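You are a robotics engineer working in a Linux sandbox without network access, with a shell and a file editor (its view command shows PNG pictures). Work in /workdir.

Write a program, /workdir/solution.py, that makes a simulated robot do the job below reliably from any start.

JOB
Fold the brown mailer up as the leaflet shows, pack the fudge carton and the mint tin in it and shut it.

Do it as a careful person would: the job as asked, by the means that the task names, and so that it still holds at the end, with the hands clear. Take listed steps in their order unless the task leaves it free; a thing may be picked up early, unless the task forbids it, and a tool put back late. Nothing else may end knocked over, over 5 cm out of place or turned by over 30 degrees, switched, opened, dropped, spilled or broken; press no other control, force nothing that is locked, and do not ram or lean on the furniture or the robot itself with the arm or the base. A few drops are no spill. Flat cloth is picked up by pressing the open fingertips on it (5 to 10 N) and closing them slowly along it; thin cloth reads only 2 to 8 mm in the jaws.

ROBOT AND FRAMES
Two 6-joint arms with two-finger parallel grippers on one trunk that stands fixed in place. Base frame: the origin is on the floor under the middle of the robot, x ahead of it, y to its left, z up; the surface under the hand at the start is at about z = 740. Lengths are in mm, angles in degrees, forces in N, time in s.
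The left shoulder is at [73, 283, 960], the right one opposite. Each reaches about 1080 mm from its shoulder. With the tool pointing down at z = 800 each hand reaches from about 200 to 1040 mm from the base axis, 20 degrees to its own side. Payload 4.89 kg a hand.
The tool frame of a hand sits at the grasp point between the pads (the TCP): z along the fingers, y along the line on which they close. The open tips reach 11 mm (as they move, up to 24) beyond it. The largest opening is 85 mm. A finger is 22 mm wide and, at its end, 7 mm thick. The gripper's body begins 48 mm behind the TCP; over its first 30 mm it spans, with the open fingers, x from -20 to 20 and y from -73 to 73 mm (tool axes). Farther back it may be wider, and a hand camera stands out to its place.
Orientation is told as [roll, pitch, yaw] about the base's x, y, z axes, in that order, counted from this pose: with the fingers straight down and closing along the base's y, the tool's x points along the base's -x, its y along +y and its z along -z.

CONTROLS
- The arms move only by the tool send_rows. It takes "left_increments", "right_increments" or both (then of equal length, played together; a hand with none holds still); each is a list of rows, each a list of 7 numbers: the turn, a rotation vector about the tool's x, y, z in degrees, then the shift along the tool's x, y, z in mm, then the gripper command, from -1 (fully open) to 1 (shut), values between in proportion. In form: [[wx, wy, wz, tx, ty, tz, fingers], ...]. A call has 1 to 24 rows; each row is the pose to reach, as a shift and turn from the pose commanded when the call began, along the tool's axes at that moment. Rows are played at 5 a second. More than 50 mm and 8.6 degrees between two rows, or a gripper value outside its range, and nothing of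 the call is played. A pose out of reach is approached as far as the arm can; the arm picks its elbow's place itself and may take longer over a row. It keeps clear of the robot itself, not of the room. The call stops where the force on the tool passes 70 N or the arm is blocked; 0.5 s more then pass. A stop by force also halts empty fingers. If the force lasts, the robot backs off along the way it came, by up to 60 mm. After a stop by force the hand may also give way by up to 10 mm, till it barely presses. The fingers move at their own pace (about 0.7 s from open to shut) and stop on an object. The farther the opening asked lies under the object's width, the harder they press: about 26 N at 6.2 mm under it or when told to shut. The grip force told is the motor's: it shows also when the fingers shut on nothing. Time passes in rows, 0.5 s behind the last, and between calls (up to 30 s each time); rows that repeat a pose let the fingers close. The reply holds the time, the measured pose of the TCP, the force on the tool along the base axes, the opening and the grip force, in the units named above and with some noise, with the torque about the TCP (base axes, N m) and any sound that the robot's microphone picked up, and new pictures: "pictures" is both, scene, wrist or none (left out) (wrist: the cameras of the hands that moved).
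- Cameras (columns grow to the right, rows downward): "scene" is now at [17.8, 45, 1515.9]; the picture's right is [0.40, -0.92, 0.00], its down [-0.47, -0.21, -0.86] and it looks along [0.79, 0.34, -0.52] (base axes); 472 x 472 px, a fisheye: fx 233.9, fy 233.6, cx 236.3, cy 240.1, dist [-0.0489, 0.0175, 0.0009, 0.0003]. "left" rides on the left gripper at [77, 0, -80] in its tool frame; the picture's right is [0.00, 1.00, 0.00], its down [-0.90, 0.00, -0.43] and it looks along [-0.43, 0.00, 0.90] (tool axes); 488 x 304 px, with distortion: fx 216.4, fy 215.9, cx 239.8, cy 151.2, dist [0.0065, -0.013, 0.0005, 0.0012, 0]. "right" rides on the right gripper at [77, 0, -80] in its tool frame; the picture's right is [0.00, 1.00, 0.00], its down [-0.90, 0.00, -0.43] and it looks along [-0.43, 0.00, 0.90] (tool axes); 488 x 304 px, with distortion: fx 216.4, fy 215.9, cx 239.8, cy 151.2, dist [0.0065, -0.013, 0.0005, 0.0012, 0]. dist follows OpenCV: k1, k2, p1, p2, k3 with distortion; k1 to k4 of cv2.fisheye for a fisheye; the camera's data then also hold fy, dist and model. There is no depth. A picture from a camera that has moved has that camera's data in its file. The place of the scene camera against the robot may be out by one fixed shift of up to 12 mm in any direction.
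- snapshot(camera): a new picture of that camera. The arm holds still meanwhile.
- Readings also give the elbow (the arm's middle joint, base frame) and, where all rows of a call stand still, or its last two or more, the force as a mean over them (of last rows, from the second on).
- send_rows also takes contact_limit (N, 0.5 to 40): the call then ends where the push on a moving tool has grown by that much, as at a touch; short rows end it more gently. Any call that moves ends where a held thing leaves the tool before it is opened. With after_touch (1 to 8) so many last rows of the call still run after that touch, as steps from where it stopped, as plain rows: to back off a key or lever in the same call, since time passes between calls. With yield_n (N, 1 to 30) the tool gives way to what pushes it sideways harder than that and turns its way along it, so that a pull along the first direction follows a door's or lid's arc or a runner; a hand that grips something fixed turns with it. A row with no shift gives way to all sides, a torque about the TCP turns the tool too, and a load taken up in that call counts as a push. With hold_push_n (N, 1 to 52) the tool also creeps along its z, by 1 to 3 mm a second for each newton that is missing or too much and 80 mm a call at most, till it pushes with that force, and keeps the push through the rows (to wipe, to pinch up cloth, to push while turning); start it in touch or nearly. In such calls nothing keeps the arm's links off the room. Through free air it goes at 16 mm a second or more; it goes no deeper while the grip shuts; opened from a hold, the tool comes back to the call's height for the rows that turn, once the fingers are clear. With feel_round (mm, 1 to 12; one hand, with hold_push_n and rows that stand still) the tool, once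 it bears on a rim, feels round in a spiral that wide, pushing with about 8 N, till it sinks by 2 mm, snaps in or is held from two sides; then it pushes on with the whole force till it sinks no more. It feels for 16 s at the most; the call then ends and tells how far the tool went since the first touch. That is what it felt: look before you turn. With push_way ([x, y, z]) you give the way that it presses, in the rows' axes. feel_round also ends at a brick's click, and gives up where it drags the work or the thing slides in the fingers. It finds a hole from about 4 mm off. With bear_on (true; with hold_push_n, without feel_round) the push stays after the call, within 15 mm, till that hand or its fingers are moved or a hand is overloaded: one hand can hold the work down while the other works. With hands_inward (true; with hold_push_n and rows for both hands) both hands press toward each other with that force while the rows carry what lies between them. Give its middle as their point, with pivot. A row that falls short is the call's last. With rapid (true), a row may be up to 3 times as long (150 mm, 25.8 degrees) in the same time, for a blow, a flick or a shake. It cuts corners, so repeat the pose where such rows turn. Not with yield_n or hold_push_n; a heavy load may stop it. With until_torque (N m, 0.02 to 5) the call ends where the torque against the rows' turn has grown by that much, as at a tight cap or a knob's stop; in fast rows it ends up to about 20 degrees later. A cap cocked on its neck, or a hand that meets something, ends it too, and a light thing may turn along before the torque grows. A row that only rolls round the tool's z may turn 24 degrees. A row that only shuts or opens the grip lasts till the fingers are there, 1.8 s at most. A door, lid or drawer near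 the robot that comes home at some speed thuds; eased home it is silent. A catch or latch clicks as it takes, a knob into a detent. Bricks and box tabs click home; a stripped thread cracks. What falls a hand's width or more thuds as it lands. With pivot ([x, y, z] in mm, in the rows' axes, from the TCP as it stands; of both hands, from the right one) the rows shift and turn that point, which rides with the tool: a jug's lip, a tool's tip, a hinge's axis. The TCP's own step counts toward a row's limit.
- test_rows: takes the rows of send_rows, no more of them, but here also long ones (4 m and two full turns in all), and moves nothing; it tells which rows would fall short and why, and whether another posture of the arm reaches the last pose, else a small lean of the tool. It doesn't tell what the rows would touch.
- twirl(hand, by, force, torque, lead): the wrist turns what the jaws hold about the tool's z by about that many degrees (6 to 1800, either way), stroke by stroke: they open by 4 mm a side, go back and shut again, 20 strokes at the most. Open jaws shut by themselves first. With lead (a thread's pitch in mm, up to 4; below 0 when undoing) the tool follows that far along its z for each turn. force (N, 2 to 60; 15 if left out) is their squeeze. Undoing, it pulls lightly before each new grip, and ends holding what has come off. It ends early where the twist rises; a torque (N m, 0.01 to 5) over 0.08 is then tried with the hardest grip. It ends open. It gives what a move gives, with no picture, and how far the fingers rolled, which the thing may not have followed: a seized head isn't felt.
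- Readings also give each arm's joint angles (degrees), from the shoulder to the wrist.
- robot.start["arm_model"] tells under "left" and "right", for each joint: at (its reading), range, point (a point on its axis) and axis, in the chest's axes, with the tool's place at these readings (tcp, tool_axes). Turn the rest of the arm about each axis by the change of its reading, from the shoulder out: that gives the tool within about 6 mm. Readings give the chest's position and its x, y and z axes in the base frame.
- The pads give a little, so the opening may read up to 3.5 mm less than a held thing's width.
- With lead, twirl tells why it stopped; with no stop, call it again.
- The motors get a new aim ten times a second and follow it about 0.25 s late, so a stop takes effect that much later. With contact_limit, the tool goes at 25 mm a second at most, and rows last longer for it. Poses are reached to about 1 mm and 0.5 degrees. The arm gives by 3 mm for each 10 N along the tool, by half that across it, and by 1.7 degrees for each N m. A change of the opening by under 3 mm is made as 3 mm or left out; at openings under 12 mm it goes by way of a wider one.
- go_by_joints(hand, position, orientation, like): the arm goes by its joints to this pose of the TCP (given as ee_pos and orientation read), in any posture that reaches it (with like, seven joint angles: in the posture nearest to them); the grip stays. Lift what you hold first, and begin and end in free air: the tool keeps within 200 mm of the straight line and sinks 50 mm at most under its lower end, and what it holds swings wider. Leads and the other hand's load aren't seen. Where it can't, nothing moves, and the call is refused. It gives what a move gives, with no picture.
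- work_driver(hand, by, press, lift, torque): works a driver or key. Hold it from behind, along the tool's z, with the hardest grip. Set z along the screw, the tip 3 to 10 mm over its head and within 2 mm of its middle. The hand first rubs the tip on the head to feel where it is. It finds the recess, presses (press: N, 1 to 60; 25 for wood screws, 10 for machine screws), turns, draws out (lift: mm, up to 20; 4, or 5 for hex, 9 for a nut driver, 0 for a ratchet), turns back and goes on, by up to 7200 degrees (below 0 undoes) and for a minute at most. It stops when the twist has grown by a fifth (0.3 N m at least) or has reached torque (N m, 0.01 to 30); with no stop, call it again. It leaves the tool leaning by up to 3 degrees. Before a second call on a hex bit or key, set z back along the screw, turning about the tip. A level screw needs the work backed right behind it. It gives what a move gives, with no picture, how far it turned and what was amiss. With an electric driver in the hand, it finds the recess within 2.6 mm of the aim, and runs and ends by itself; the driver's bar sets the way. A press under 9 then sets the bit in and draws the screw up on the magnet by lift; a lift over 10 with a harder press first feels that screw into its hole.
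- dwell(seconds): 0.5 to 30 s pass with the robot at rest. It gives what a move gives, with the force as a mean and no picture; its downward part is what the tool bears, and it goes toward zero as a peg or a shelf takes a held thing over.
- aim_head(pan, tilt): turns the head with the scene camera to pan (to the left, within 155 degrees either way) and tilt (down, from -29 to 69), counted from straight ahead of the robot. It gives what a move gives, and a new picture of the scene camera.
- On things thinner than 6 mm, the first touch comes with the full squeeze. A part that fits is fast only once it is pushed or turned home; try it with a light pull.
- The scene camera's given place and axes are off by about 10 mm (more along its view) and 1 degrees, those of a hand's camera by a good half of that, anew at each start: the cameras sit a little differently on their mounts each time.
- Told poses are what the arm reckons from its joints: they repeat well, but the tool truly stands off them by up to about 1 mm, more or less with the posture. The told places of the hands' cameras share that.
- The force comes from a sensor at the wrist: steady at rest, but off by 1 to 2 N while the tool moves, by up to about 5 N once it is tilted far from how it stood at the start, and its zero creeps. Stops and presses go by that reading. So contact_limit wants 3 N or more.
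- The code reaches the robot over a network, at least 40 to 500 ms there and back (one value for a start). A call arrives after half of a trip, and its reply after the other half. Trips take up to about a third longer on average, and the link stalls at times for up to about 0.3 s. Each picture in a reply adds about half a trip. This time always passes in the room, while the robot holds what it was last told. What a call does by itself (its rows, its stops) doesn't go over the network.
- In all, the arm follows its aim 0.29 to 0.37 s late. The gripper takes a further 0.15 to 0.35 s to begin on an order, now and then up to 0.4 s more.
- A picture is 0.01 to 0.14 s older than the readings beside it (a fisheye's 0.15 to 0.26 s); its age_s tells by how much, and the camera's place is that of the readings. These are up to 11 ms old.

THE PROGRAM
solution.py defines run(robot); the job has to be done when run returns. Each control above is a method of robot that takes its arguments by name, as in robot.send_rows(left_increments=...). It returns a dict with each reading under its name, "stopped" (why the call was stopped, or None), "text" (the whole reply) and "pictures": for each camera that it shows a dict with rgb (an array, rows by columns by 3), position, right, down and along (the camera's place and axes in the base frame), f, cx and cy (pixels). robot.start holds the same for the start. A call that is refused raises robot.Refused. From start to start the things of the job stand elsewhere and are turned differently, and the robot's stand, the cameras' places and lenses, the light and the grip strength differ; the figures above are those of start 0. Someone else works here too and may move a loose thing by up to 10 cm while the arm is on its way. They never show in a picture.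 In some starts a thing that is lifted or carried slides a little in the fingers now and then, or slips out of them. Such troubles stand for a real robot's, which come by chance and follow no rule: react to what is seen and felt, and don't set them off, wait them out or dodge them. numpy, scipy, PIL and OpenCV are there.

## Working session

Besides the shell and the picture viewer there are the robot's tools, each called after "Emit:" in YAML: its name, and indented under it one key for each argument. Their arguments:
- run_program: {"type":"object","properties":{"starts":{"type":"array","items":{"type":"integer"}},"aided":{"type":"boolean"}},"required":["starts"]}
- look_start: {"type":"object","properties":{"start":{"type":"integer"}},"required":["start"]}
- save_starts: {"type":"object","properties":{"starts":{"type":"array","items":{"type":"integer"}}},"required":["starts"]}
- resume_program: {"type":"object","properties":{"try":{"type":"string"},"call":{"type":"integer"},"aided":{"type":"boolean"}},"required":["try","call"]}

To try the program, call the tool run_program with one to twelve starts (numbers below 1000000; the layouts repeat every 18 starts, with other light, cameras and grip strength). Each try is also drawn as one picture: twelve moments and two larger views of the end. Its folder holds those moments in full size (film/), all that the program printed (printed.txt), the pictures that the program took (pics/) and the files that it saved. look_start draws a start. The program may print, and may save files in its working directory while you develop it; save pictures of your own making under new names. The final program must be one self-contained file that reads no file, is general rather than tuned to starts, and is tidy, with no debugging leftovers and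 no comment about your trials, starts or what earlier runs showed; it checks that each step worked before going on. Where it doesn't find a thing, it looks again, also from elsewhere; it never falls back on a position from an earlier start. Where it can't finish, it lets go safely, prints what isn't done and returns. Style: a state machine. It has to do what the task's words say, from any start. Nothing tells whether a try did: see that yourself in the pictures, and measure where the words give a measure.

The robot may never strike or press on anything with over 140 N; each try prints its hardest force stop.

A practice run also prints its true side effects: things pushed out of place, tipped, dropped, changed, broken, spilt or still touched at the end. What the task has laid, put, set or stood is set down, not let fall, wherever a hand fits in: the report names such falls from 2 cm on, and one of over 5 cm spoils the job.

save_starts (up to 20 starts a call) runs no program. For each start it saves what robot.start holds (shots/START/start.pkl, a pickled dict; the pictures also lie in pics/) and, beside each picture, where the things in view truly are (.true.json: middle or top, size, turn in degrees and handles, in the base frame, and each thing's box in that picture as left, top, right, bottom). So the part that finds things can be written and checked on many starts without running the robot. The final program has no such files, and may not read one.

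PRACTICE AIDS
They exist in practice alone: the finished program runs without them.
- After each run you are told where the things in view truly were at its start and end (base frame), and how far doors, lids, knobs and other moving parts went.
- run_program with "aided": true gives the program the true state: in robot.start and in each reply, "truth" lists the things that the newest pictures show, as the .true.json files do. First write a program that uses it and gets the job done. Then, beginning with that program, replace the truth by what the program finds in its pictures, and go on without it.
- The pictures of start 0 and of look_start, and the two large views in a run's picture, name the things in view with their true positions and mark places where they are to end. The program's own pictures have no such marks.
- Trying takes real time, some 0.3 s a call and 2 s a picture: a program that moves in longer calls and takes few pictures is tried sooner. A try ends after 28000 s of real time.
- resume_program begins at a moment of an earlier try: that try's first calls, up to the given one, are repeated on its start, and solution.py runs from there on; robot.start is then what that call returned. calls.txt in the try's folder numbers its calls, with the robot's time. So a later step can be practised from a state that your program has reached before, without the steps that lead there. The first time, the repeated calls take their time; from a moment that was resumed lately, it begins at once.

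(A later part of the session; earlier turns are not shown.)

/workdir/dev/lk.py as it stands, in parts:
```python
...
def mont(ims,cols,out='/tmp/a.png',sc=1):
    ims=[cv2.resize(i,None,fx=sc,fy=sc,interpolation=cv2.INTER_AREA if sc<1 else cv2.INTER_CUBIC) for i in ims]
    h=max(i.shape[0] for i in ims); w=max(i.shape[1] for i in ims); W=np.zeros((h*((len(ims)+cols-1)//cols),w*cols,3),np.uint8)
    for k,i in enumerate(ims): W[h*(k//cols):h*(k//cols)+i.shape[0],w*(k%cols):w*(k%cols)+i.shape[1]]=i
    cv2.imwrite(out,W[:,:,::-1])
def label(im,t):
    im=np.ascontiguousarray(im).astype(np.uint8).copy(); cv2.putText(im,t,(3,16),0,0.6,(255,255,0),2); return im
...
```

View /tmp/a.png

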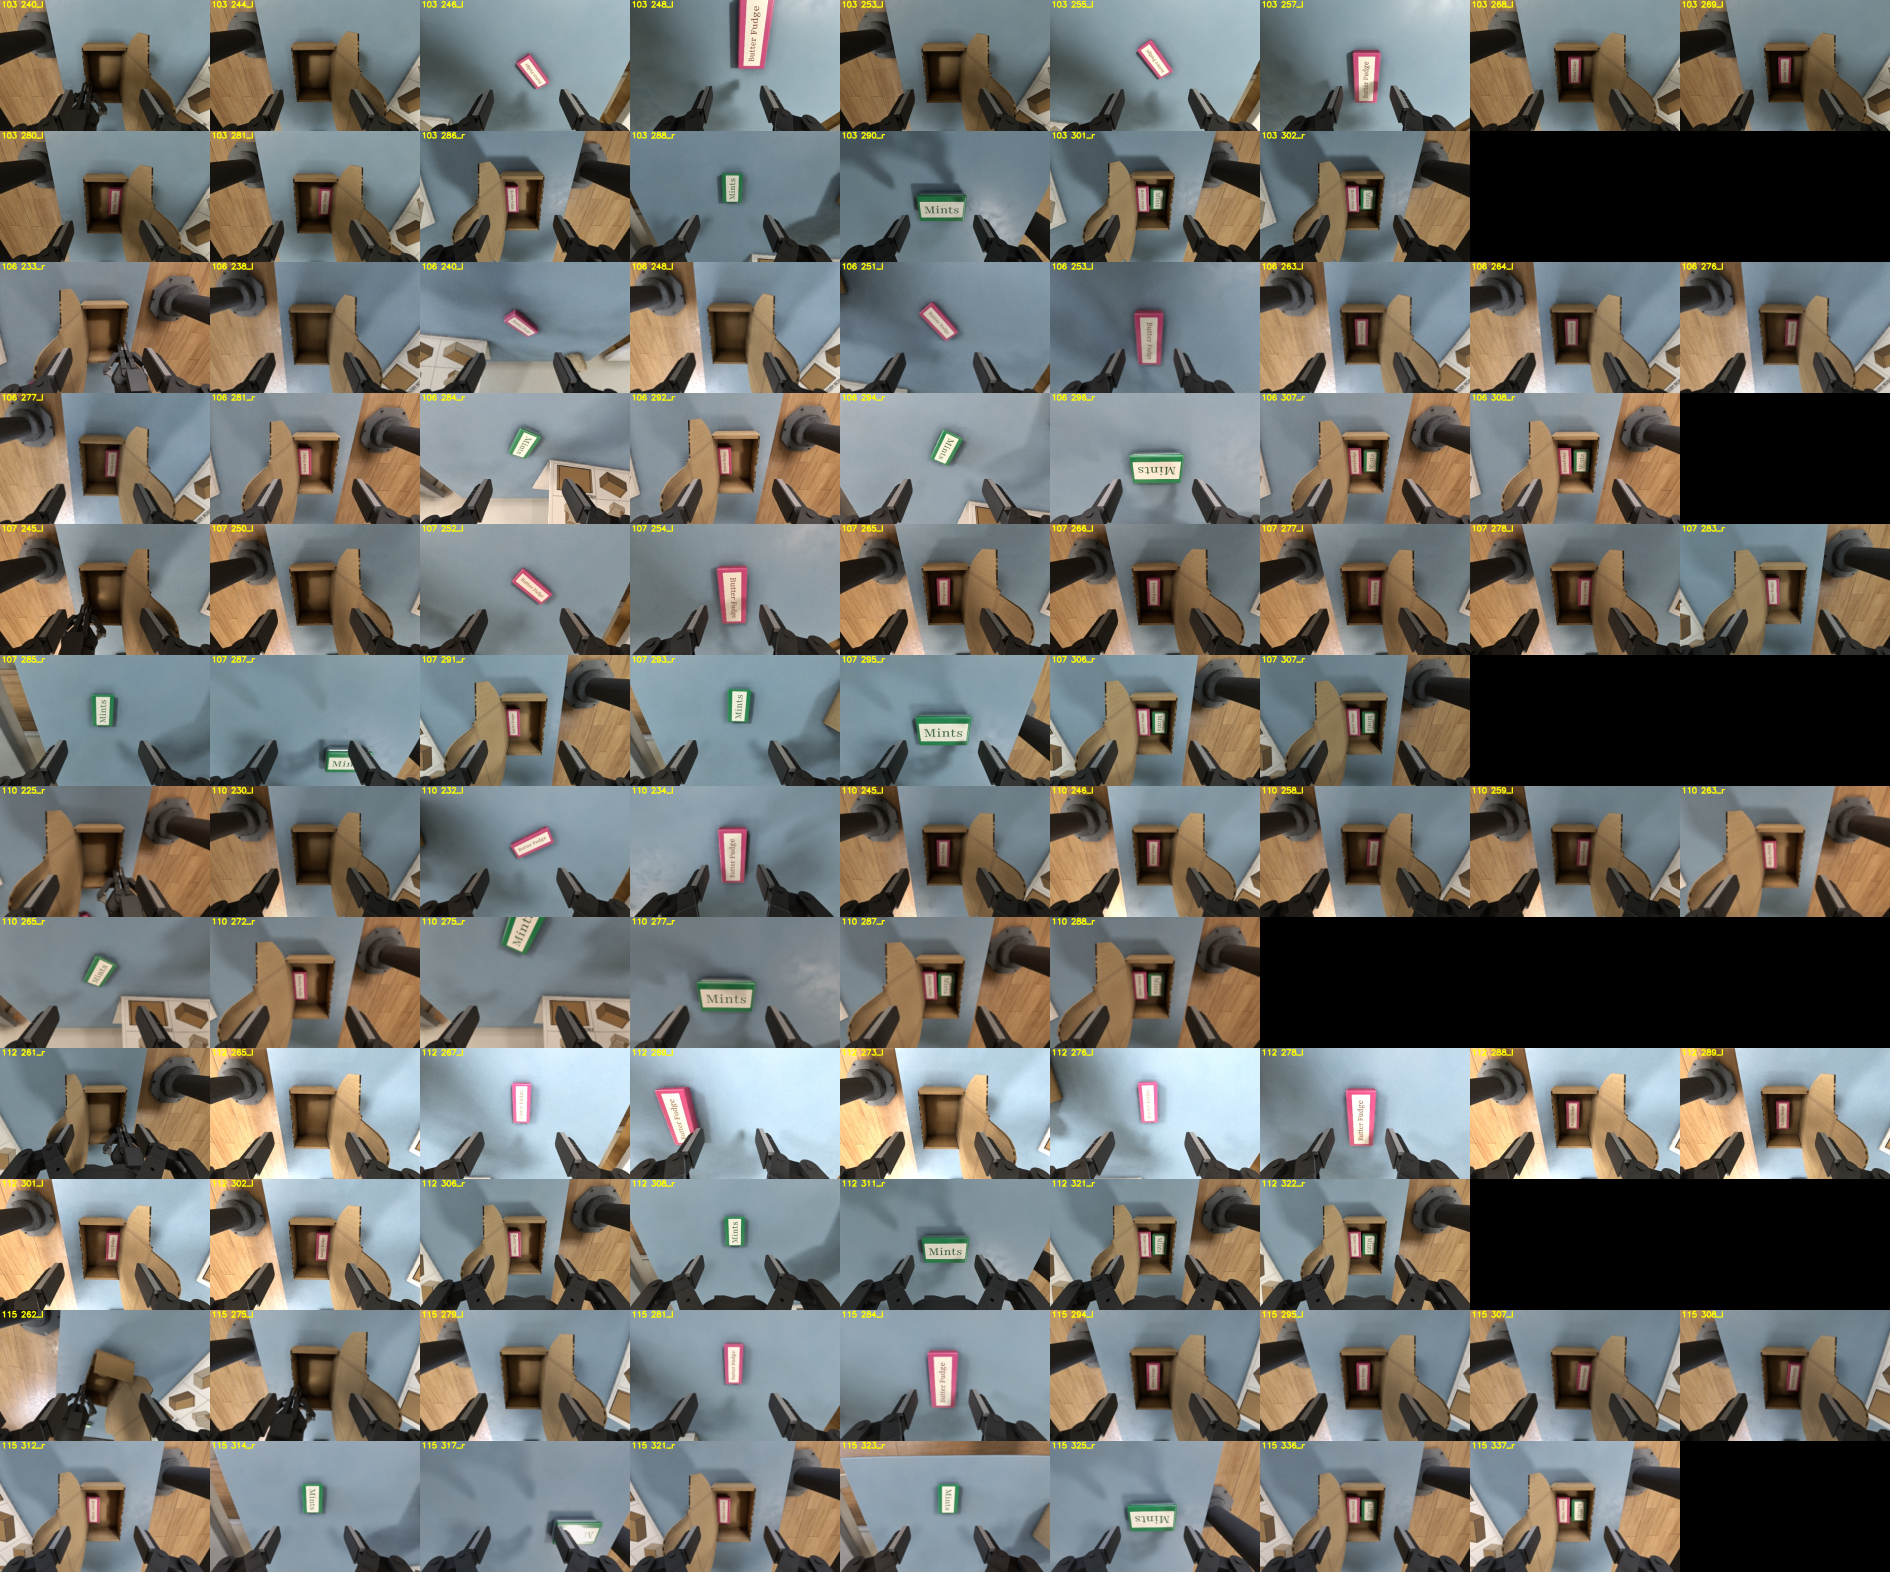

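```bash
cd /workdir/dev; cat > /tmp/m.py <<'E'
from lk import *; import os
run='/workdir/runs/057_start115'
P=sorted(glob.glob(run+'/pics/*_left.png')+glob.glob(run+'/pics/*_right.png'),key=lambda f:int(os.path.basename(f).split('_')[0]))
Q=P[-6-21-3:-6-21+5]
mont([label(cv2.imread(f)[:,:,::-1],os.path.basename(f)[:5]) for f in Q],4,sc=.9)
E
PYTHONPATH=.:$PYTHONPATH python3 /tmp/m.py
```

```text
(no output)
```

View /tmp/a.png

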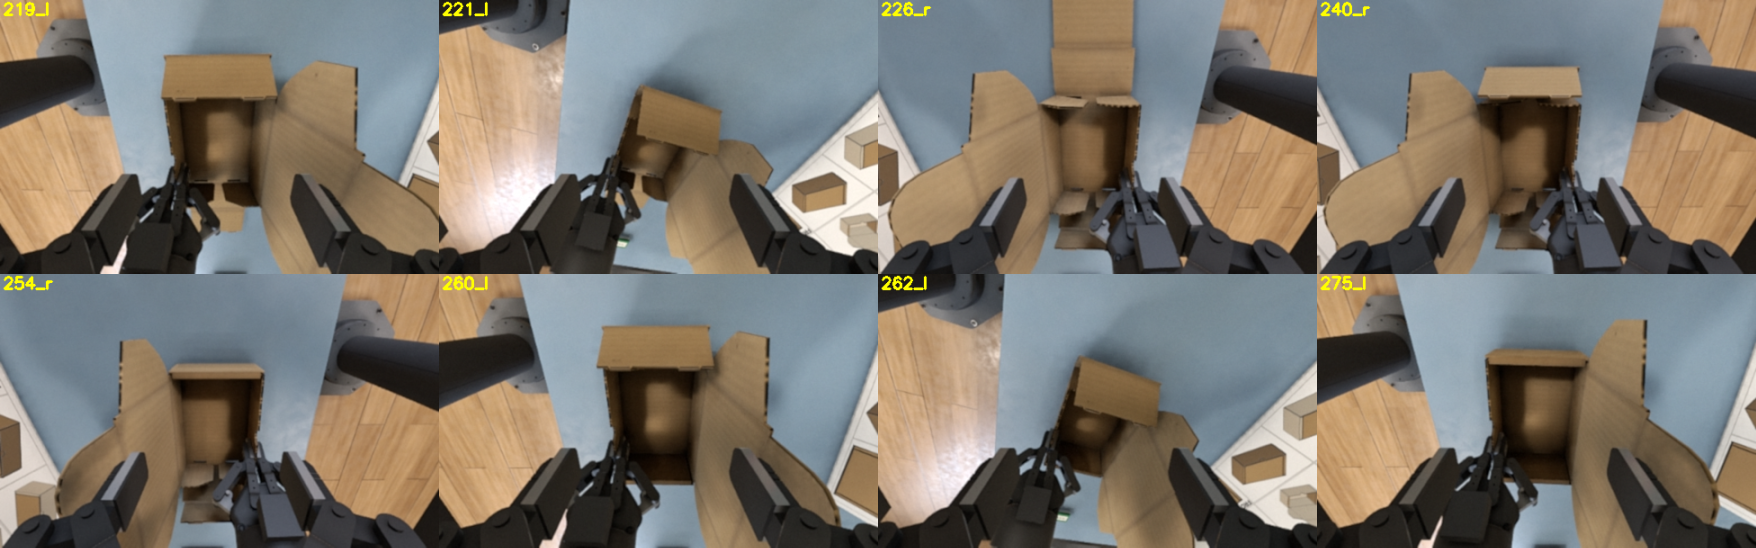

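Emit:
run_program:
  starts: [1237,5821,20443,77019,131072,250007,333338,480011,612345,745902,868686,999983]

```text
start 1237: the program ran to its end; ended at 897 s after 317 calls; force stops 0; side effects: none; picture: runs/058_start1237/film.png
truly, at the start (base frame, mm): brown mailer middle [600.0, 56.0, 741.0], turned -139.0 degrees; fudge carton middle [770.0, 398.0, 749.0], turned -145.0 degrees; brown mailer inside top [603.0, 53.0, 743.0], turned -139.0 degrees; mint tin middle [665.0, -248.0, 749.0], turned -146.0 degrees; brown mailer right lid wing middle [635.0, -134.0, 741.0], turned to 0.0 degrees (shut 90.0, open 0.0); brown mailer right back ear middle [572.0, -77.0, 741.0], turned to 0.0 degrees (shut 90.0, open 0.0); brown mailer tuck flap middle [760.0, -128.0, 741.0], turned to -0.0 degrees (shut 90.0, open 0.0); brown mailer lid middle [709.0, -69.0, 741.0], turned to -0.0 degrees (shut 90.0, open 0.0); brown mailer back wall middle [655.0, -7.0, 741.0], turned to -0.0 degrees (shut 90.0, open 0.0); brown mailer right wall top middle [486.0, -43.0, 741.0], turned to 0.0 degrees (shut 90.0, open 0.0); brown mailer right inner wall middle [462.0, -64.0, 741.0], turned to 0.0 degrees (shut 90.0, open 0.0); brown mailer right outer wall middle [511.0, -21.0, 741.0], turned to -0.0 degrees (shut 90.0, open 0.0); brown mailer left front ear middle [628.0, 189.0, 741.0], turned to -0.0 degrees (shut 90.0, open 0.0); brown mailer front wall middle [546.0, 119.0, 741.0], turned to 0.0 degrees (shut 90.0, open 0.0); brown mailer left lid wing middle [783.0, -4.0, 741.0], turned to 0.0 degrees (shut 90.0, open 0.0); brown mailer left outer wall middle [689.0, 134.0, 741.0], turned to -0.0 degrees (shut 90.0, open 0.0)
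truly, at the end (base frame, mm): brown mailer middle [624.0, 0.0, 741.0], turned -89.0 degrees; fudge carton middle [656.0, 1.0, 752.0], turned 90.0 degrees; brown mailer inside top [628.0, 0.0, 743.0], turned -89.0 degrees; mint tin middle [604.0, 1.0, 752.0], turned 91.0 degrees
truly, parts that move: brown mailer right lid wing turns from 90 (shut) to 0 (open) degrees: 0 at the start, -0.2 to 163.3 on the way, 96.1 at the end; brown mailer right back ear turns from 90 (shut) to 0 (open) degrees: 0 at the start, -17.9 to 164 on the way, 89.5 at the end; brown mailer tuck flap turns from 90 (shut) to 0 (open) degrees: -0 at the start, -0.9 to 110 on the way, 88.2 at the end; brown mailer lid turns from 90 (shut) to 0 (open) degrees: -0 at the start, -19.8 to 91.3 on the way, 91.3 at the end; brown mailer back wall turns from 90 (shut) to 0 (open) degrees: -0 at the start, -0 to 144.2 on the way, 91.2 at the end; brown mailer right wall top turns from 90 (shut) to 0 (open) degrees: 0 at the start, 0 to 92 on the way, 89 at the end; brown mailer right inner wall turns from 90 (shut) to 0 (open) degrees: 0 at the start, 0 to 112.1 on the way, 90.3 at the end; brown mailer right outer wall turns from 90 (shut) to 0 (open) degrees: -0 at the start, -0 to 90.8 on the way, 89.5 at the end

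start 5821: the program ran to its end; ended at 843 s after 346 calls; force stops 0; side effects: none; picture: runs/058_start5821/film.png
truly, at the start (base frame, mm): brown mailer middle [623.0, -34.0, 741.0], turned -99.0 degrees; fudge carton middle [812.0, 267.0, 749.0], turned -116.0 degrees; brown mailer inside top [627.0, -34.0, 743.0], turned -99.0 degrees; mint tin middle [747.0, -263.0, 749.0], turned 22.0 degrees; brown mailer right inner wall middle [594.0, -214.0, 741.0], turned to 0.0 degrees (shut 90.0, open 0.0); brown mailer right wall top middle [599.0, -183.0, 741.0], turned to 0.0 degrees (shut 90.0, open 0.0); brown mailer right outer wall middle [604.0, -150.0, 741.0], turned to -0.0 degrees (shut 90.0, open 0.0); brown mailer right front ear middle [525.0, -128.0, 741.0], turned to -0.0 degrees (shut 90.0, open 0.0); brown mailer right back ear middle [687.0, -154.0, 741.0], turned to 0.0 degrees (shut 90.0, open 0.0); brown mailer left inner wall middle [652.0, 147.0, 741.0], turned to 0.0 degrees (shut 90.0, open 0.0); brown mailer left wall top middle [647.0, 115.0, 741.0], turned to 0.0 degrees (shut 90.0, open 0.0); brown mailer right lid wing middle [771.0, -157.0, 741.0], turned to 0.0 degrees (shut 90.0, open 0.0); brown mailer left outer wall middle [642.0, 83.0, 741.0], turned to -0.0 degrees (shut 90.0, open 0.0); brown mailer front wall middle [541.0, -20.0, 741.0], turned to 0.0 degrees (shut 90.0, open 0.0); brown mailer back wall middle [706.0, -47.0, 741.0], turned to -0.0 degrees (shut 90.0, open 0.0); brown mailer left front ear middle [559.0, 87.0, 741.0], turned to -0.0 degrees (shut 90.0, open 0.0)
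truly, at the end (base frame, mm): brown mailer middle [623.0, 0.0, 741.0], turned -89.0 degrees; fudge carton middle [656.0, 0.0, 752.0], turned 91.0 degrees; brown mailer inside top [627.0, 0.0, 743.0], turned -89.0 degrees; mint tin middle [608.0, -1.0, 752.0], turned -89.0 degrees
truly, parts that move: brown mailer right inner wall turns from 90 (shut) to 0 (open) degrees: 0 at the start, 0 to 121 on the way, 92.3 at the end; brown mailer right wall top turns from 90 (shut) to 0 (open) degrees: 0 at the start, 0 to 90.3 on the way, 87 at the end; brown mailer right outer wall turns from 90 (shut) to 0 (open) degrees: -0 at the start, -0 to 90.6 on the way, 89.5 at the end; brown mailer right front ear turns from 90 (shut) to 0 (open) degrees: -0 at the start, -0 to 156.4 on the way, 89.5 at the end; brown mailer right back ear turns from 90 (shut) to 0 (open) degrees: 0 at the start, -14.5 to 164.1 on the way, 89.5 at the end; brown mailer left inner wall turns from 90 (shut) to 0 (open) degrees: 0 at the start, 0 to 101.9 on the way, 88.1 at the end; brown mailer left wall top turns from 90 (shut) to 0 (open) degrees: 0 at the start, 0 to 94.5 on the way, 91.2 at the end; brown mailer right lid wing turns from 90 (shut) to 0 (open) degrees: 0 at the start, 0 to 163.3 on the way, 95 at the end

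start 20443: the program ran to its end; ended at 795 s after 319 calls; force stops 0; side effects: none; picture: runs/058_start20443/film.png
truly, at the start (base frame, mm): brown mailer middle [600.0, 56.0, 741.0], turned -139.0 degrees; fudge carton middle [770.0, 398.0, 749.0], turned -145.0 degrees; brown mailer inside top [603.0, 53.0, 743.0], turned -139.0 degrees; mint tin middle [665.0, -248.0, 749.0], turned -146.0 degrees; brown mailer right lid wing middle [635.0, -134.0, 741.0], turned to 0.0 degrees (shut 90.0, open 0.0); brown mailer right back ear middle [572.0, -77.0, 741.0], turned to 0.0 degrees (shut 90.0, open 0.0); brown mailer left front ear middle [628.0, 189.0, 741.0], turned to -0.0 degrees (shut 90.0, open 0.0); brown mailer front wall middle [546.0, 119.0, 741.0], turned to 0.0 degrees (shut 90.0, open 0.0); brown mailer lid middle [709.0, -69.0, 741.0], turned to -0.0 degrees (shut 90.0, open 0.0); brown mailer right wall top middle [486.0, -43.0, 741.0], turned to 0.0 degrees (shut 90.0, open 0.0); brown mailer right inner wall middle [462.0, -64.0, 741.0], turned to 0.0 degrees (shut 90.0, open 0.0); brown mailer right outer wall middle [511.0, -21.0, 741.0], turned to -0.0 degrees (shut 90.0, open 0.0); brown mailer back wall middle [655.0, -7.0, 741.0], turned to -0.0 degrees (shut 90.0, open 0.0); brown mailer tuck flap middle [760.0, -128.0, 741.0], turned to -0.0 degrees (shut 90.0, open 0.0); brown mailer left outer wall middle [689.0, 134.0, 741.0], turned to -0.0 degrees (shut 90.0, open 0.0); brown mailer left wall top middle [714.0, 155.0, 741.0], turned to 0.0 degrees (shut 90.0, open 0.0)
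truly, at the end (base frame, mm): brown mailer middle [620.0, 1.0, 741.0], turned -90.0 degrees; brown mailer inside top [624.0, 1.0, 743.0], turned -90.0 degrees; mint tin middle [602.0, 2.0, 752.0], turned 91.0 degrees
truly, parts that move: brown mailer right lid wing turns from 90 (shut) to 0 (open) degrees: 0 at the start, -0.4 to 165.1 on the way, 96.1 at the end; brown mailer right back ear turns from 90 (shut) to 0 (open) degrees: 0 at the start, -17.2 to 164.4 on the way, 89.5 at the end; brown mailer left front ear turns from 90 (shut) to 0 (open) degrees: -0 at the start, -0 to 156.9 on the way, 89.5 at the end; brown mailer front wall turns from 90 (shut) to 0 (open) degrees: 0 at the start, 0 to 123.5 on the way, 89.2 at the end; brown mailer lid turns from 90 (shut) to 0 (open) degrees: -0 at the start, -19.2 to 91.3 on the way, 91.3 at the end; brown mailer right wall top turns from 90 (shut) to 0 (open) degrees: 0 at the start, 0 to 91.7 on the way, 88.8 at the end; brown mailer right inner wall turns from 90 (shut) to 0 (open) degrees: 0 at the start, 0 to 121.1 on the way, 90.5 at the end; brown mailer right outer wall turns from 90 (shut) to 0 (open) degrees: -0 at the start, -0 to 90.5 on the way, 89.5 at the end

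start 77019: the program ran to its end; ended at 646 s after 227 calls; force stops 0; side effects: none; picture: runs/058_start77019/film.png
truly, at the start (base frame, mm): brown mailer middle [879.0, 77.0, 741.0], turned 45.0 degrees; fudge carton middle [953.0, 312.0, 749.0], turned 136.0 degrees; brown mailer inside top [876.0, 80.0, 743.0], turned 45.0 degrees; mint tin middle [807.0, -152.0, 749.0], turned -21.0 degrees; brown mailer tuck flap middle [708.0, 251.0, 741.0], turned to -0.0 degrees (shut 90.0, open 0.0); brown mailer left lid wing middle [692.0, 126.0, 741.0], turned to 0.0 degrees (shut 90.0, open 0.0); brown mailer lid middle [763.0, 195.0, 741.0], turned to -0.0 degrees (shut 90.0, open 0.0); brown mailer right lid wing middle [832.0, 265.0, 741.0], turned to 0.0 degrees (shut 90.0, open 0.0); brown mailer left back ear middle [744.0, 60.0, 741.0], turned to 0.0 degrees (shut 90.0, open 0.0); brown mailer back wall middle [820.0, 137.0, 741.0], turned to -0.0 degrees (shut 90.0, open 0.0); brown mailer left inner wall middle [748.0, -51.0, 741.0], turned to 0.0 degrees (shut 90.0, open 0.0); brown mailer left wall top middle [771.0, -28.0, 741.0], turned to 0.0 degrees (shut 90.0, open 0.0); brown mailer right back ear middle [898.0, 212.0, 741.0], turned to 0.0 degrees (shut 90.0, open 0.0); brown mailer left outer wall middle [795.0, -5.0, 741.0], turned to -0.0 degrees (shut 90.0, open 0.0); brown mailer left front ear middle [859.0, -57.0, 741.0], turned to -0.0 degrees (shut 90.0, open 0.0)
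truly, at the end (base frame, mm): brown mailer middle [713.0, -2.0, 741.0], turned -89.0 degrees; fudge carton middle [786.0, 428.0, 749.0], turned -180.0 degrees; brown mailer inside top [717.0, -2.0, 743.0], turned -89.0 degrees; mint tin middle [785.0, -372.0, 749.0], turned 0.0 degrees; brown mailer tuck flap middle [784.0, -1.0, 930.0], turned to -0.6 degrees (shut 90.0, open 0.0); brown mailer right lid wing middle [777.0, -99.0, 853.0], turned to 0.1 degrees (shut 90.0, open 0.0); brown mailer right wall top middle [715.0, -87.0, 801.0], turned to 77.7 degrees (shut 90.0, open 0.0); brown mailer lid middle [775.0, -1.0, 853.0], turned to -4.5 degrees (shut 90.0, open 0.0); brown mailer left lid wing middle [773.0, 98.0, 853.0], turned to 0.1 degrees (shut 90.0, open 0.0); brown mailer left wall top middle [711.0, 83.0, 801.0], turned to 87.3 degrees (shut 90.0, open 0.0); brown mailer right inner wall middle [714.0, -83.0, 773.0], turned to 101.4 degrees (shut 90.0, open 0.0); brown mailer right front ear middle [683.0, -88.0, 770.0], turned to 89.5 degrees (shut 90.0, open 0.0); brown mailer right outer wall middle [715.0, -91.0, 771.0], turned to 89.6 degrees (shut 90.0, open 0.0); brown mailer left front ear middle [680.0, 82.0, 770.0], turned to 89.4 degrees (shut 90.0, open 0.0); brown mailer right back ear middle [746.0, -87.0, 770.0], turned to 89.5 degrees (shut 90.0, open 0.0); brown mailer left inner wall middle [711.0, 79.0, 772.0], turned to 92.0 degrees (shut 90.0, open 0.0)
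truly, parts that move: brown mailer tuck flap turns from 90 (shut) to 0 (open) degrees: -0 at the start, -0.7 to -0 on the way, -0.6 at the end; brown mailer left lid wing turns from 90 (shut) to 0 (open) degrees: 0 at the start, 0 to 0.1 on the way, 0.1 at the end; brown mailer lid turns from 90 (shut) to 0 (open) degrees: -0 at the start, -16.7 to 0.7 on the way, -4.5 at the end; brown mailer right lid wing turns from 90 (shut) to 0 (open) degrees: 0 at the start, 0 to 0.1 on the way, 0.1 at the end; brown mailer left back ear turns from 90 (shut) to 0 (open) degrees: 0 at the start, -12.4 to 163.3 on the way, 89.5 at the end; brown mailer back wall turns from 90 (shut) to 0 (open) degrees: -0 at the start, -0 to 142.1 on the way, 87.9 at the end; brown mailer left inner wall turns from 90 (shut) to 0 (open) degrees: 0 at the start, 0 to 117.1 on the way, 92 at the end; brown mailer left wall top turns from 90 (shut) to 0 (open) degrees: 0 at the start, 0 to 88 on the way, 87.3 at the end
Not done: the step 'inner_wall' and those after it (row 1 steps farther than a row can; nothing moved).

start 131072: the program ran to its end; ended at 905 s after 338 calls; force stops 0; side effects: none; picture: runs/058_start131072/film.png
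truly, at the start (base frame, mm): brown mailer middle [713.0, 16.0, 741.0], turned -56.0 degrees; fudge carton middle [850.0, 259.0, 749.0], turned 60.0 degrees; brown mailer inside top [716.0, 18.0, 743.0], turned -56.0 degrees; mint tin middle [770.0, -246.0, 749.0], turned -94.0 degrees; brown mailer left inner wall middle [610.0, 167.0, 741.0], turned to 0.0 degrees (shut 90.0, open 0.0); brown mailer left wall top middle [628.0, 141.0, 741.0], turned to 0.0 degrees (shut 90.0, open 0.0); brown mailer right front ear middle [706.0, -120.0, 741.0], turned to -0.0 degrees (shut 90.0, open 0.0); brown mailer front wall middle [644.0, -31.0, 741.0], turned to 0.0 degrees (shut 90.0, open 0.0); brown mailer left outer wall middle [647.0, 114.0, 741.0], turned to -0.0 degrees (shut 90.0, open 0.0); brown mailer left back ear middle [720.0, 152.0, 741.0], turned to 0.0 degrees (shut 90.0, open 0.0); brown mailer left lid wing middle [795.0, 191.0, 741.0], turned to 0.0 degrees (shut 90.0, open 0.0); brown mailer left front ear middle [584.0, 60.0, 741.0], turned to -0.0 degrees (shut 90.0, open 0.0); brown mailer right outer wall middle [780.0, -81.0, 741.0], turned to -0.0 degrees (shut 90.0, open 0.0); brown mailer right wall top middle [798.0, -108.0, 741.0], turned to 0.0 degrees (shut 90.0, open 0.0); brown mailer right inner wall middle [816.0, -135.0, 741.0], turned to 0.0 degrees (shut 90.0, open 0.0)
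truly, at the end (base frame, mm): brown mailer middle [621.0, 0.0, 741.0], turned -90.0 degrees; fudge carton middle [653.0, 0.0, 752.0], turned -90.0 degrees; brown mailer inside top [625.0, 0.0, 743.0], turned -90.0 degrees; mint tin middle [605.0, -1.0, 752.0], turned 89.0 degrees
truly, parts that move: brown mailer left inner wall turns from 90 (shut) to 0 (open) degrees: 0 at the start, 0 to 114.7 on the way, 92.3 at the end; brown mailer left wall top turns from 90 (shut) to 0 (open) degrees: 0 at the start, 0 to 90 on the way, 86.9 at the end; brown mailer right front ear turns from 90 (shut) to 0 (open) degrees: -0 at the start, -0 to 156.7 on the way, 89.5 at the end; brown mailer front wall turns from 90 (shut) to 0 (open) degrees: 0 at the start, 0 to 124.8 on the way, 89.2 at the end; brown mailer left outer wall turns from 90 (shut) to 0 (open) degrees: -0 at the start, -0 to 90.6 on the way, 89.5 at the end; brown mailer left back ear turns from 90 (shut) to 0 (open) degrees: 0 at the start, -15.2 to 164.6 on the way, 89.5 at the end; brown mailer left lid wing turns from 90 (shut) to 0 (open) degrees: 0 at the start, 0 to 158.9 on the way, 92.7 at the end; brown mailer left front ear turns from 90 (shut) to 0 (open) degrees: -0 at the start, -0 to 158.7 on the way, 89.5 at the end

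start 250007: the program ran to its end; ended at 792 s after 304 calls; force stops 0; side effects: none; picture: runs/058_start250007/film.png
truly, at the start (base frame, mm): brown mailer middle [763.0, 45.0, 741.0], turned -23.0 degrees; fudge carton middle [707.0, 426.0, 749.0], turned 66.0 degrees; brown mailer inside top [765.0, 49.0, 743.0], turned -23.0 degrees; mint tin middle [909.0, -217.0, 749.0], turned -103.0 degrees; brown mailer left lid wing middle [737.0, 236.0, 741.0], turned to 0.0 degrees (shut 90.0, open 0.0); brown mailer tuck flap middle [858.0, 270.0, 741.0], turned to -0.0 degrees (shut 90.0, open 0.0); brown mailer left back ear middle [695.0, 163.0, 741.0], turned to 0.0 degrees (shut 90.0, open 0.0); brown mailer lid middle [828.0, 198.0, 741.0], turned to -0.0 degrees (shut 90.0, open 0.0); brown mailer back wall middle [796.0, 122.0, 741.0], turned to -0.0 degrees (shut 90.0, open 0.0); brown mailer left inner wall middle [595.0, 116.0, 741.0], turned to 0.0 degrees (shut 90.0, open 0.0); brown mailer left wall top middle [624.0, 104.0, 741.0], turned to 0.0 degrees (shut 90.0, open 0.0); brown mailer left outer wall middle [655.0, 91.0, 741.0], turned to -0.0 degrees (shut 90.0, open 0.0); brown mailer right lid wing middle [919.0, 160.0, 741.0], turned to 0.0 degrees (shut 90.0, open 0.0); brown mailer front wall middle [731.0, -32.0, 741.0], turned to 0.0 degrees (shut 90.0, open 0.0); brown mailer left front ear middle [631.0, 11.0, 741.0], turned to -0.0 degrees (shut 90.0, open 0.0); brown mailer right front ear middle [832.0, -73.0, 741.0], turned to -0.0 degrees (shut 90.0, open 0.0)
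truly, at the end (base frame, mm): brown mailer middle [621.0, 1.0, 741.0], turned -90.0 degrees; fudge carton middle [652.0, 2.0, 752.0], turned 89.0 degrees; brown mailer inside top [625.0, 1.0, 743.0], turned -90.0 degrees; mint tin middle [602.0, 0.0, 752.0], turned -90.0 degrees
truly, parts that move: brown mailer left lid wing turns from 90 (shut) to 0 (open) degrees: 0 at the start, 0 to 160 on the way, 92.5 at the end; brown mailer tuck flap turns from 90 (shut) to 0 (open) degrees: -0 at the start, -1 to 110.6 on the way, 88.2 at the end; brown mailer left back ear turns from 90 (shut) to 0 (open) degrees: 0 at the start, -14.6 to 165.8 on the way, 89.5 at the end; brown mailer lid turns from 90 (shut) to 0 (open) degrees: -0 at the start, -18.9 to 91.4 on the way, 91.4 at the end; brown mailer back wall turns from 90 (shut) to 0 (open) degrees: -0 at the start, -0 to 143.1 on the way, 91.2 at the end; brown mailer left inner wall turns from 90 (shut) to 0 (open) degrees: 0 at the start, 0 to 120.1 on the way, 91.8 at the end; brown mailer left wall top turns from 90 (shut) to 0 (open) degrees: 0 at the start, 0 to 90.5 on the way, 87.5 at the end; brown mailer left outer wall turns from 90 (shut) to 0 (open) degrees: -0 at the start, -0 to 90.6 on the way, 89.5 at the end

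start 333338: the program ran to its end; ended at 913 s after 341 calls; force stops 0; side effects: none; picture: runs/058_start333338/film.png
truly, at the start (base frame, mm): brown mailer middle [713.0, 16.0, 741.0], turned -56.0 degrees; fudge carton middle [850.0, 259.0, 749.0], turned 60.0 degrees; brown mailer inside top [716.0, 18.0, 743.0], turned -56.0 degrees; mint tin middle [770.0, -246.0, 749.0], turned -94.0 degrees; brown mailer right front ear middle [706.0, -120.0, 741.0], turned to -0.0 degrees (shut 90.0, open 0.0); brown mailer right wall top middle [798.0, -109.0, 741.0], turned to 0.0 degrees (shut 90.0, open 0.0); brown mailer right inner wall middle [816.0, -135.0, 741.0], turned to 0.0 degrees (shut 90.0, open 0.0); brown mailer right outer wall middle [780.0, -81.0, 741.0], turned to -0.0 degrees (shut 90.0, open 0.0); brown mailer front wall middle [644.0, -31.0, 741.0], turned to 0.0 degrees (shut 90.0, open 0.0); brown mailer left inner wall middle [610.0, 167.0, 741.0], turned to 0.0 degrees (shut 90.0, open 0.0); brown mailer left wall top middle [628.0, 141.0, 741.0], turned to 0.0 degrees (shut 90.0, open 0.0); brown mailer left outer wall middle [647.0, 114.0, 741.0], turned to -0.0 degrees (shut 90.0, open 0.0); brown mailer right back ear middle [842.0, -27.0, 741.0], turned to 0.0 degrees (shut 90.0, open 0.0); brown mailer left back ear middle [720.0, 152.0, 741.0], turned to 0.0 degrees (shut 90.0, open 0.0); brown mailer left front ear middle [584.0, 59.0, 741.0], turned to -0.0 degrees (shut 90.0, open 0.0); brown mailer back wall middle [782.0, 63.0, 741.0], turned to -0.0 degrees (shut 90.0, open 0.0)
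truly, at the end (base frame, mm): brown mailer middle [619.0, 0.0, 741.0], turned -89.0 degrees; fudge carton middle [650.0, 2.0, 752.0], turned -90.0 degrees; brown mailer inside top [623.0, 0.0, 743.0], turned -89.0 degrees; mint tin middle [600.0, 1.0, 752.0], turned 90.0 degrees
truly, parts that move: brown mailer right front ear turns from 90 (shut) to 0 (open) degrees: -0 at the start, -0 to 156.4 on the way, 89.5 at the end; brown mailer right wall top turns from 90 (shut) to 0 (open) degrees: 0 at the start, 0 to 94.4 on the way, 90.6 at the end; brown mailer right inner wall turns from 90 (shut) to 0 (open) degrees: 0 at the start, 0 to 106.5 on the way, 88.7 at the end; brown mailer right outer wall turns from 90 (shut) to 0 (open) degrees: -0 at the start, -0 to 90.5 on the way, 89.5 at the end; brown mailer front wall turns from 90 (shut) to 0 (open) degrees: 0 at the start, 0 to 124.7 on the way, 89.2 at the end; brown mailer left inner wall turns from 90 (shut) to 0 (open) degrees: 0 at the start, 0 to 109.9 on the way, 89.3 at the end; brown mailer left wall top turns from 90 (shut) to 0 (open) degrees: 0 at the start, 0 to 92.7 on the way, 90 at the end; brown mailer left outer wall turns from 90 (shut) to 0 (open) degrees: -0 at the start, -0 to 90.6 on the way, 89.5 at the end

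start 480011: the program ran to its end; ended at 830 s after 302 calls; force stops 0; side effects: none; picture: runs/058_start480011/film.png
truly, at the start (base frame, mm): brown mailer middle [763.0, 45.0, 741.0], turned -23.0 degrees; fudge carton middle [707.0, 426.0, 749.0], turned 66.0 degrees; brown mailer inside top [765.0, 49.0, 743.0], turned -23.0 degrees; mint tin middle [909.0, -217.0, 749.0], turned -103.0 degrees; brown mailer front wall middle [731.0, -32.0, 741.0], turned to 0.0 degrees (shut 90.0, open 0.0); brown mailer right front ear middle [832.0, -73.0, 741.0], turned to -0.0 degrees (shut 90.0, open 0.0); brown mailer left inner wall middle [595.0, 116.0, 741.0], turned to 0.0 degrees (shut 90.0, open 0.0); brown mailer left front ear middle [631.0, 11.0, 741.0], turned to -0.0 degrees (shut 90.0, open 0.0); brown mailer left back ear middle [695.0, 163.0, 741.0], turned to 0.0 degrees (shut 90.0, open 0.0); brown mailer left wall top middle [624.0, 104.0, 741.0], turned to 0.0 degrees (shut 90.0, open 0.0); brown mailer left lid wing middle [737.0, 236.0, 741.0], turned to 0.0 degrees (shut 90.0, open 0.0); brown mailer left outer wall middle [655.0, 91.0, 741.0], turned to -0.0 degrees (shut 90.0, open 0.0); brown mailer right outer wall middle [872.0, -1.0, 741.0], turned to -0.0 degrees (shut 90.0, open 0.0); brown mailer right wall top middle [903.0, -13.0, 741.0], turned to 0.0 degrees (shut 90.0, open 0.0); brown mailer back wall middle [796.0, 122.0, 741.0], turned to -0.0 degrees (shut 90.0, open 0.0); brown mailer lid middle [828.0, 198.0, 741.0], turned to -0.0 degrees (shut 90.0, open 0.0)
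truly, at the end (base frame, mm): brown mailer middle [621.0, 0.0, 741.0], turned -90.0 degrees; fudge carton middle [653.0, 2.0, 752.0], turned 89.0 degrees; brown mailer inside top [625.0, 0.0, 743.0], turned -90.0 degrees; mint tin middle [604.0, 2.0, 752.0], turned -90.0 degrees
truly, parts that move: brown mailer front wall turns from 90 (shut) to 0 (open) degrees: 0 at the start, 0 to 124.2 on the way, 89.2 at the end; brown mailer right front ear turns from 90 (shut) to 0 (open) degrees: -0 at the start, -0 to 154.5 on the way, 89.5 at the end; brown mailer left inner wall turns from 90 (shut) to 0 (open) degrees: 0 at the start, 0 to 120 on the way, 93.2 at the end; brown mailer left front ear turns from 90 (shut) to 0 (open) degrees: -0 at the start, -0 to 157.6 on the way, 89.5 at the end; brown mailer left back ear turns from 90 (shut) to 0 (open) degrees: 0 at the start, -13.8 to 164.1 on the way, 89.5 at the end; brown mailer left wall top turns from 90 (shut) to 0 (open) degrees: 0 at the start, 0 to 89.4 on the way, 86.1 at the end; brown mailer left lid wing turns from 90 (shut) to 0 (open) degrees: 0 at the start, 0 to 162.7 on the way, 95.3 at the end; brown mailer left outer wall turns from 90 (shut) to 0 (open) degrees: -0 at the start, -0 to 90.6 on the way, 89.5 at the end

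start 612345: the program ran to its end; ended at 790 s after 319 calls; force stops 0; side effects: none; picture: runs/058_start612345/film.png
truly, at the start (base frame, mm): brown mailer middle [766.0, 2.0, 741.0], turned 157.0 degrees; fudge carton middle [734.0, 288.0, 749.0], turned 120.0 degrees; brown mailer inside top [765.0, -2.0, 743.0], turned 157.0 degrees; mint tin middle [759.0, -382.0, 749.0], turned 108.0 degrees; brown mailer right front ear middle [698.0, 120.0, 741.0], turned to -0.0 degrees (shut 90.0, open 0.0); brown mailer tuck flap middle [672.0, -223.0, 741.0], turned to -0.0 degrees (shut 90.0, open 0.0); brown mailer right inner wall middle [597.0, 73.0, 741.0], turned to 0.0 degrees (shut 90.0, open 0.0); brown mailer right wall top middle [627.0, 60.0, 741.0], turned to 0.0 degrees (shut 90.0, open 0.0); brown mailer right outer wall middle [657.0, 48.0, 741.0], turned to -0.0 degrees (shut 90.0, open 0.0); brown mailer lid middle [702.0, -151.0, 741.0], turned to -0.0 degrees (shut 90.0, open 0.0); brown mailer left lid wing middle [793.0, -189.0, 741.0], turned to 0.0 degrees (shut 90.0, open 0.0); brown mailer front wall middle [798.0, 79.0, 741.0], turned to 0.0 degrees (shut 90.0, open 0.0); brown mailer right lid wing middle [611.0, -113.0, 741.0], turned to 0.0 degrees (shut 90.0, open 0.0); brown mailer back wall middle [734.0, -75.0, 741.0], turned to -0.0 degrees (shut 90.0, open 0.0); brown mailer right back ear middle [634.0, -32.0, 741.0], turned to 0.0 degrees (shut 90.0, open 0.0); brown mailer left back ear middle [835.0, -116.0, 741.0], turned to 0.0 degrees (shut 90.0, open 0.0)
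truly, at the end (base frame, mm): brown mailer middle [659.0, 1.0, 741.0], turned -90.0 degrees; brown mailer inside top [663.0, 1.0, 743.0], turned -90.0 degrees; mint tin middle [645.0, 0.0, 752.0], turned 90.0 degrees
truly, parts that move: brown mailer right front ear turns from 90 (shut) to 0 (open) degrees: -0 at the start, -0 to 160 on the way, 89.5 at the end; brown mailer tuck flap turns from 90 (shut) to 0 (open) degrees: -0 at the start, -1 to 109.5 on the way, 88.2 at the end; brown mailer right inner wall turns from 90 (shut) to 0 (open) degrees: 0 at the start, 0 to 119.9 on the way, 91.8 at the end; brown mailer right wall top turns from 90 (shut) to 0 (open) degrees: 0 at the start, 0 to 90.5 on the way, 87.5 at the end; brown mailer right outer wall turns from 90 (shut) to 0 (open) degrees: -0 at the start, -0 to 90.6 on the way, 89.5 at the end; brown mailer lid turns from 90 (shut) to 0 (open) degrees: -0 at the start, -19.1 to 91.4 on the way, 91.4 at the end; brown mailer left lid wing turns from 90 (shut) to 0 (open) degrees: 0 at the start, -0.3 to 162.6 on the way, 93.5 at the end; brown mailer front wall turns from 90 (shut) to 0 (open) degrees: 0 at the start, 0 to 124 on the way, 89.3 at the end

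start 745902: the program ran to its end; ended at 808 s after 309 calls; force stops 0; side effects: none; picture: runs/058_start745902/film.png
truly, at the start (base frame, mm): brown mailer middle [685.0, 101.0, 741.0], turned 168.0 degrees; fudge carton middle [743.0, 352.0, 749.0], turned 175.0 degrees; brown mailer inside top [684.0, 97.0, 743.0], turned 168.0 degrees; mint tin middle [812.0, -246.0, 749.0], turned 172.0 degrees; brown mailer tuck flap middle [632.0, -137.0, 741.0], turned to -0.0 degrees (shut 90.0, open 0.0); brown mailer left lid wing middle [745.0, -83.0, 741.0], turned to 0.0 degrees (shut 90.0, open 0.0); brown mailer front wall middle [703.0, 182.0, 741.0], turned to 0.0 degrees (shut 90.0, open 0.0); brown mailer right front ear middle [596.0, 204.0, 741.0], turned to -0.0 degrees (shut 90.0, open 0.0); brown mailer lid middle [649.0, -61.0, 741.0], turned to -0.0 degrees (shut 90.0, open 0.0); brown mailer left front ear middle [809.0, 158.0, 741.0], turned to -0.0 degrees (shut 90.0, open 0.0); brown mailer right lid wing middle [553.0, -40.0, 741.0], turned to 0.0 degrees (shut 90.0, open 0.0); brown mailer left back ear middle [773.0, -3.0, 741.0], turned to 0.0 degrees (shut 90.0, open 0.0); brown mailer right outer wall middle [570.0, 126.0, 741.0], turned to -0.0 degrees (shut 90.0, open 0.0); brown mailer back wall middle [667.0, 19.0, 741.0], turned to -0.0 degrees (shut 90.0, open 0.0); brown mailer right wall top middle [538.0, 133.0, 741.0], turned to -0.0 degrees (shut 90.0, open 0.0); brown mailer right inner wall middle [506.0, 140.0, 741.0], turned to -0.0 degrees (shut 90.0, open 0.0)
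truly, at the end (base frame, mm): brown mailer middle [624.0, 1.0, 741.0], turned -89.0 degrees; fudge carton middle [656.0, 3.0, 752.0], turned 91.0 degrees; brown mailer inside top [628.0, 1.0, 743.0], turned -89.0 degrees; mint tin middle [607.0, 1.0, 752.0], turned 91.0 degrees
truly, parts that move: brown mailer tuck flap turns from 90 (shut) to 0 (open) degrees: -0 at the start, -0.7 to 109.3 on the way, 88.2 at the end; brown mailer left lid wing turns from 90 (shut) to 0 (open) degrees: 0 at the start, 0 to 160.7 on the way, 93.2 at the end; brown mailer front wall turns from 90 (shut) to 0 (open) degrees: 0 at the start, 0 to 123.9 on the way, 89.2 at the end; brown mailer right front ear turns from 90 (shut) to 0 (open) degrees: -0 at the start, -0 to 155.5 on the way, 89.5 at the end; brown mailer lid turns from 90 (shut) to 0 (open) degrees: -0 at the start, -18.5 to 91.3 on the way, 91.3 at the end; brown mailer left front ear turns from 90 (shut) to 0 (open) degrees: -0 at the start, -0 to 158.6 on the way, 89.5 at the end; brown mailer right lid wing turns from 90 (shut) to 0 (open) degrees: 0 at the start, -0.1 to 159.5 on the way, 90.1 at the end; brown mailer left back ear turns from 90 (shut) to 0 (open) degrees: 0 at the start, -15.3 to 168 on the way, 89.5 at the end

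start 868686: the program ran to its end; ended at 780 s after 305 calls; force stops 0; side effects: none; picture: runs/058_start868686/film.png
truly, at the start (base frame, mm): brown mailer middle [716.0, 71.0, 741.0], turned 32.0 degrees; fudge carton middle [909.0, 358.0, 749.0], turned 30.0 degrees; brown mailer inside top [714.0, 74.0, 743.0], turned 32.0 degrees; mint tin middle [778.0, -299.0, 749.0], turned -63.0 degrees; brown mailer left front ear middle [666.0, -56.0, 741.0], turned to -0.0 degrees (shut 90.0, open 0.0); brown mailer left inner wall middle [560.0, -25.0, 741.0], turned to -0.0 degrees (shut 90.0, open 0.0); brown mailer left wall top middle [587.0, -8.0, 741.0], turned to -0.0 degrees (shut 90.0, open 0.0); brown mailer left outer wall middle [615.0, 9.0, 741.0], turned to -0.0 degrees (shut 90.0, open 0.0); brown mailer front wall middle [759.0, 0.0, 741.0], turned to 0.0 degrees (shut 90.0, open 0.0)
truly, at the end (base frame, mm): brown mailer middle [668.0, -2.0, 741.0], turned -90.0 degrees; brown mailer inside top [672.0, -2.0, 743.0], turned -90.0 degrees; mint tin middle [649.0, -1.0, 752.0], turned -90.0 degrees
truly, parts that move: brown mailer left front ear turns from 90 (shut) to 0 (open) degrees: -0 at the start, -0 to 159 on the way, 89.5 at the end; brown mailer left inner wall turns from 90 (shut) to 0 (open) degrees: -0 at the start, -0 to 120.6 on the way, 91.2 at the end; brown mailer left wall top turns from 90 (shut) to 0 (open) degrees: -0 at the start, -0 to 91.1 on the way, 88.1 at the end; brown mailer left outer wall turns from 90 (shut) to 0 (open) degrees: -0 at the start, -0 to 90.8 on the way, 89.5 at the end; brown mailer front wall turns from 90 (shut) to 0 (open) degrees: 0 at the start, 0 to 123.5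 on the way, 89.2 at the end; brown mailer tuck flap turns from 90 (shut) to 0 (open) degrees: -0 at the start, -0.9 to 110.3 on the way, 88.2 at the end; brown mailer back wall turns from 90 (shut) to 0 (open) degrees: -0 at the start, -0 to 142.9 on the way, 91.2 at the end; brown mailer left back ear turns from 90 (shut) to 0 (open) degrees: 0 at the start, -14.2 to 163.3 on the way, 89.5 at the end

start 999983: the program ran to its end; ended at 821 s after 309 calls; force stops 0; side effects: none; picture: runs/058_start999983/film.png
truly, at the start (base frame, mm): brown mailer middle [760.0, -44.0, 741.0], turned 19.0 degrees; fudge carton middle [846.0, 247.0, 749.0], turned -148.0 degrees; brown mailer inside top [759.0, -41.0, 743.0], turned 19.0 degrees; mint tin middle [699.0, -325.0, 749.0], turned 166.0 degrees; brown mailer tuck flap middle [682.0, 186.0, 741.0], turned to -0.0 degrees (shut 90.0, open 0.0); brown mailer left front ear middle [684.0, -157.0, 741.0], turned to -0.0 degrees (shut 90.0, open 0.0); brown mailer left inner wall middle [587.0, -103.0, 741.0], turned to 0.0 degrees (shut 90.0, open 0.0); brown mailer left lid wing middle [614.0, 81.0, 741.0], turned to 0.0 degrees (shut 90.0, open 0.0); brown mailer lid middle [707.0, 112.0, 741.0], turned to -0.0 degrees (shut 90.0, open 0.0); brown mailer left wall top middle [618.0, -93.0, 741.0], turned to -0.0 degrees (shut 90.0, open 0.0); brown mailer left outer wall middle [649.0, -82.0, 741.0], turned to -0.0 degrees (shut 90.0, open 0.0); brown mailer right lid wing middle [800.0, 145.0, 741.0], turned to 0.0 degrees (shut 90.0, open 0.0); brown mailer back wall middle [734.0, 35.0, 741.0], turned to -0.0 degrees (shut 90.0, open 0.0); brown mailer left back ear middle [631.0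, -2.0, 741.0], turned to 0.0 degrees (shut 90.0, open 0.0); brown mailer front wall middle [787.0, -123.0, 741.0], turned to 0.0 degrees (shut 90.0, open 0.0); brown mailer right back ear middle [837.0, 68.0, 741.0], turned to 0.0 degrees (shut 90.0, open 0.0)
truly, at the end (base frame, mm): brown mailer middle [675.0, -1.0, 741.0], turned -90.0 degrees; brown mailer inside top [679.0, -1.0, 743.0], turned -90.0 degrees; mint tin middle [661.0, 0.0, 752.0], turned 90.0 degrees
truly, parts that move: brown mailer tuck flap turns from 90 (shut) to 0 (open) degrees: -0 at the start, -1 to 112.7 on the way, 88.1 at the end; brown mailer left front ear turns from 90 (shut) to 0 (open) degrees: -0 at the start, -0 to 158.4 on the way, 89.5 at the end; brown mailer left inner wall turns from 90 (shut) to 0 (open) degrees: 0 at the start, 0 to 120.1 on the way, 93.2 at the end; brown mailer left lid wing turns from 90 (shut) to 0 (open) degrees: 0 at the start, -0.1 to 163 on the way, 94.2 at the end; brown mailer lid turns from 90 (shut) to 0 (open) degrees: -0 at the start, -18.5 to 91.4 on the way, 91.4 at the end; brown mailer left wall top turns from 90 (shut) to 0 (open) degrees: -0 at the start, -0 to 89.3 on the way, 86.1 at the end; brown mailer left outer wall turns from 90 (shut) to 0 (open) degrees: -0 at the start, -0 to 90.6 on the way, 89.5 at the end; brown mailer right lid wing turns from 90 (shut) to 0 (open) degrees: 0 at the start, -0.2 to 159.9 on the way, 93.2 at the end
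```

```bash
cd /workdir/dev; tail -24 ../runs/058_start77019/calls.txt | tr '\n' ';'; echo; ls ../runs/058_start77019/pics | tail -6 | tr '\n' ' '; sed -n 80,170p src/z_dev.py | grep -n "resume\|def \|class " 
```

```text
203 568.1 s send_rows;204 572.1 s send_rows;205 575.5 s send_rows;206 579.4 s send_rows;207 582.1 s send_rows;208 585.9 s send_rows;209 588.7 s send_rows;210 590.4 s send_rows;211 594.9 s send_rows;212 595.4 s snapshot;213 597.6 s send_rows;214 601.6 s send_rows;215 605.0 s send_rows;216 607.0 s send_rows;217 607.5 s snapshot;218 613.7 s send_rows;219 615.0 s send_rows;220 619.3 s send_rows;221 626.0 s send_rows;222 629.8 s send_rows;223 633.2 s send_rows;224 636.5 s send_rows;225 641.1 s send_rows;226 645.5 s send_rows;
241_left.json 241_left.png 256_left.json 256_left.png 262_right.json 262_right.png 3:    def calibrate(self, views, box):
9:    def fit_mailer(self, views, box, free, *k):
21:    def fit_item(self, view, item, *a, **k):
35:def freeze(o):
38:def thaw(o):
43:def move(self, frame, paths, *a, **k):
49:class Job(RealJob):
50:    def step(self, state):
57:    def wait(self, seconds):
61:    def pinch(self, hand, *a, **k):
66:    def press(self, *a, **k):
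70:def run(robot):
73:    if DEV['resume']:
74:        state, JOB.robot.n, saved = pickle.loads(base64.b64decode(DEV['resume']))
```

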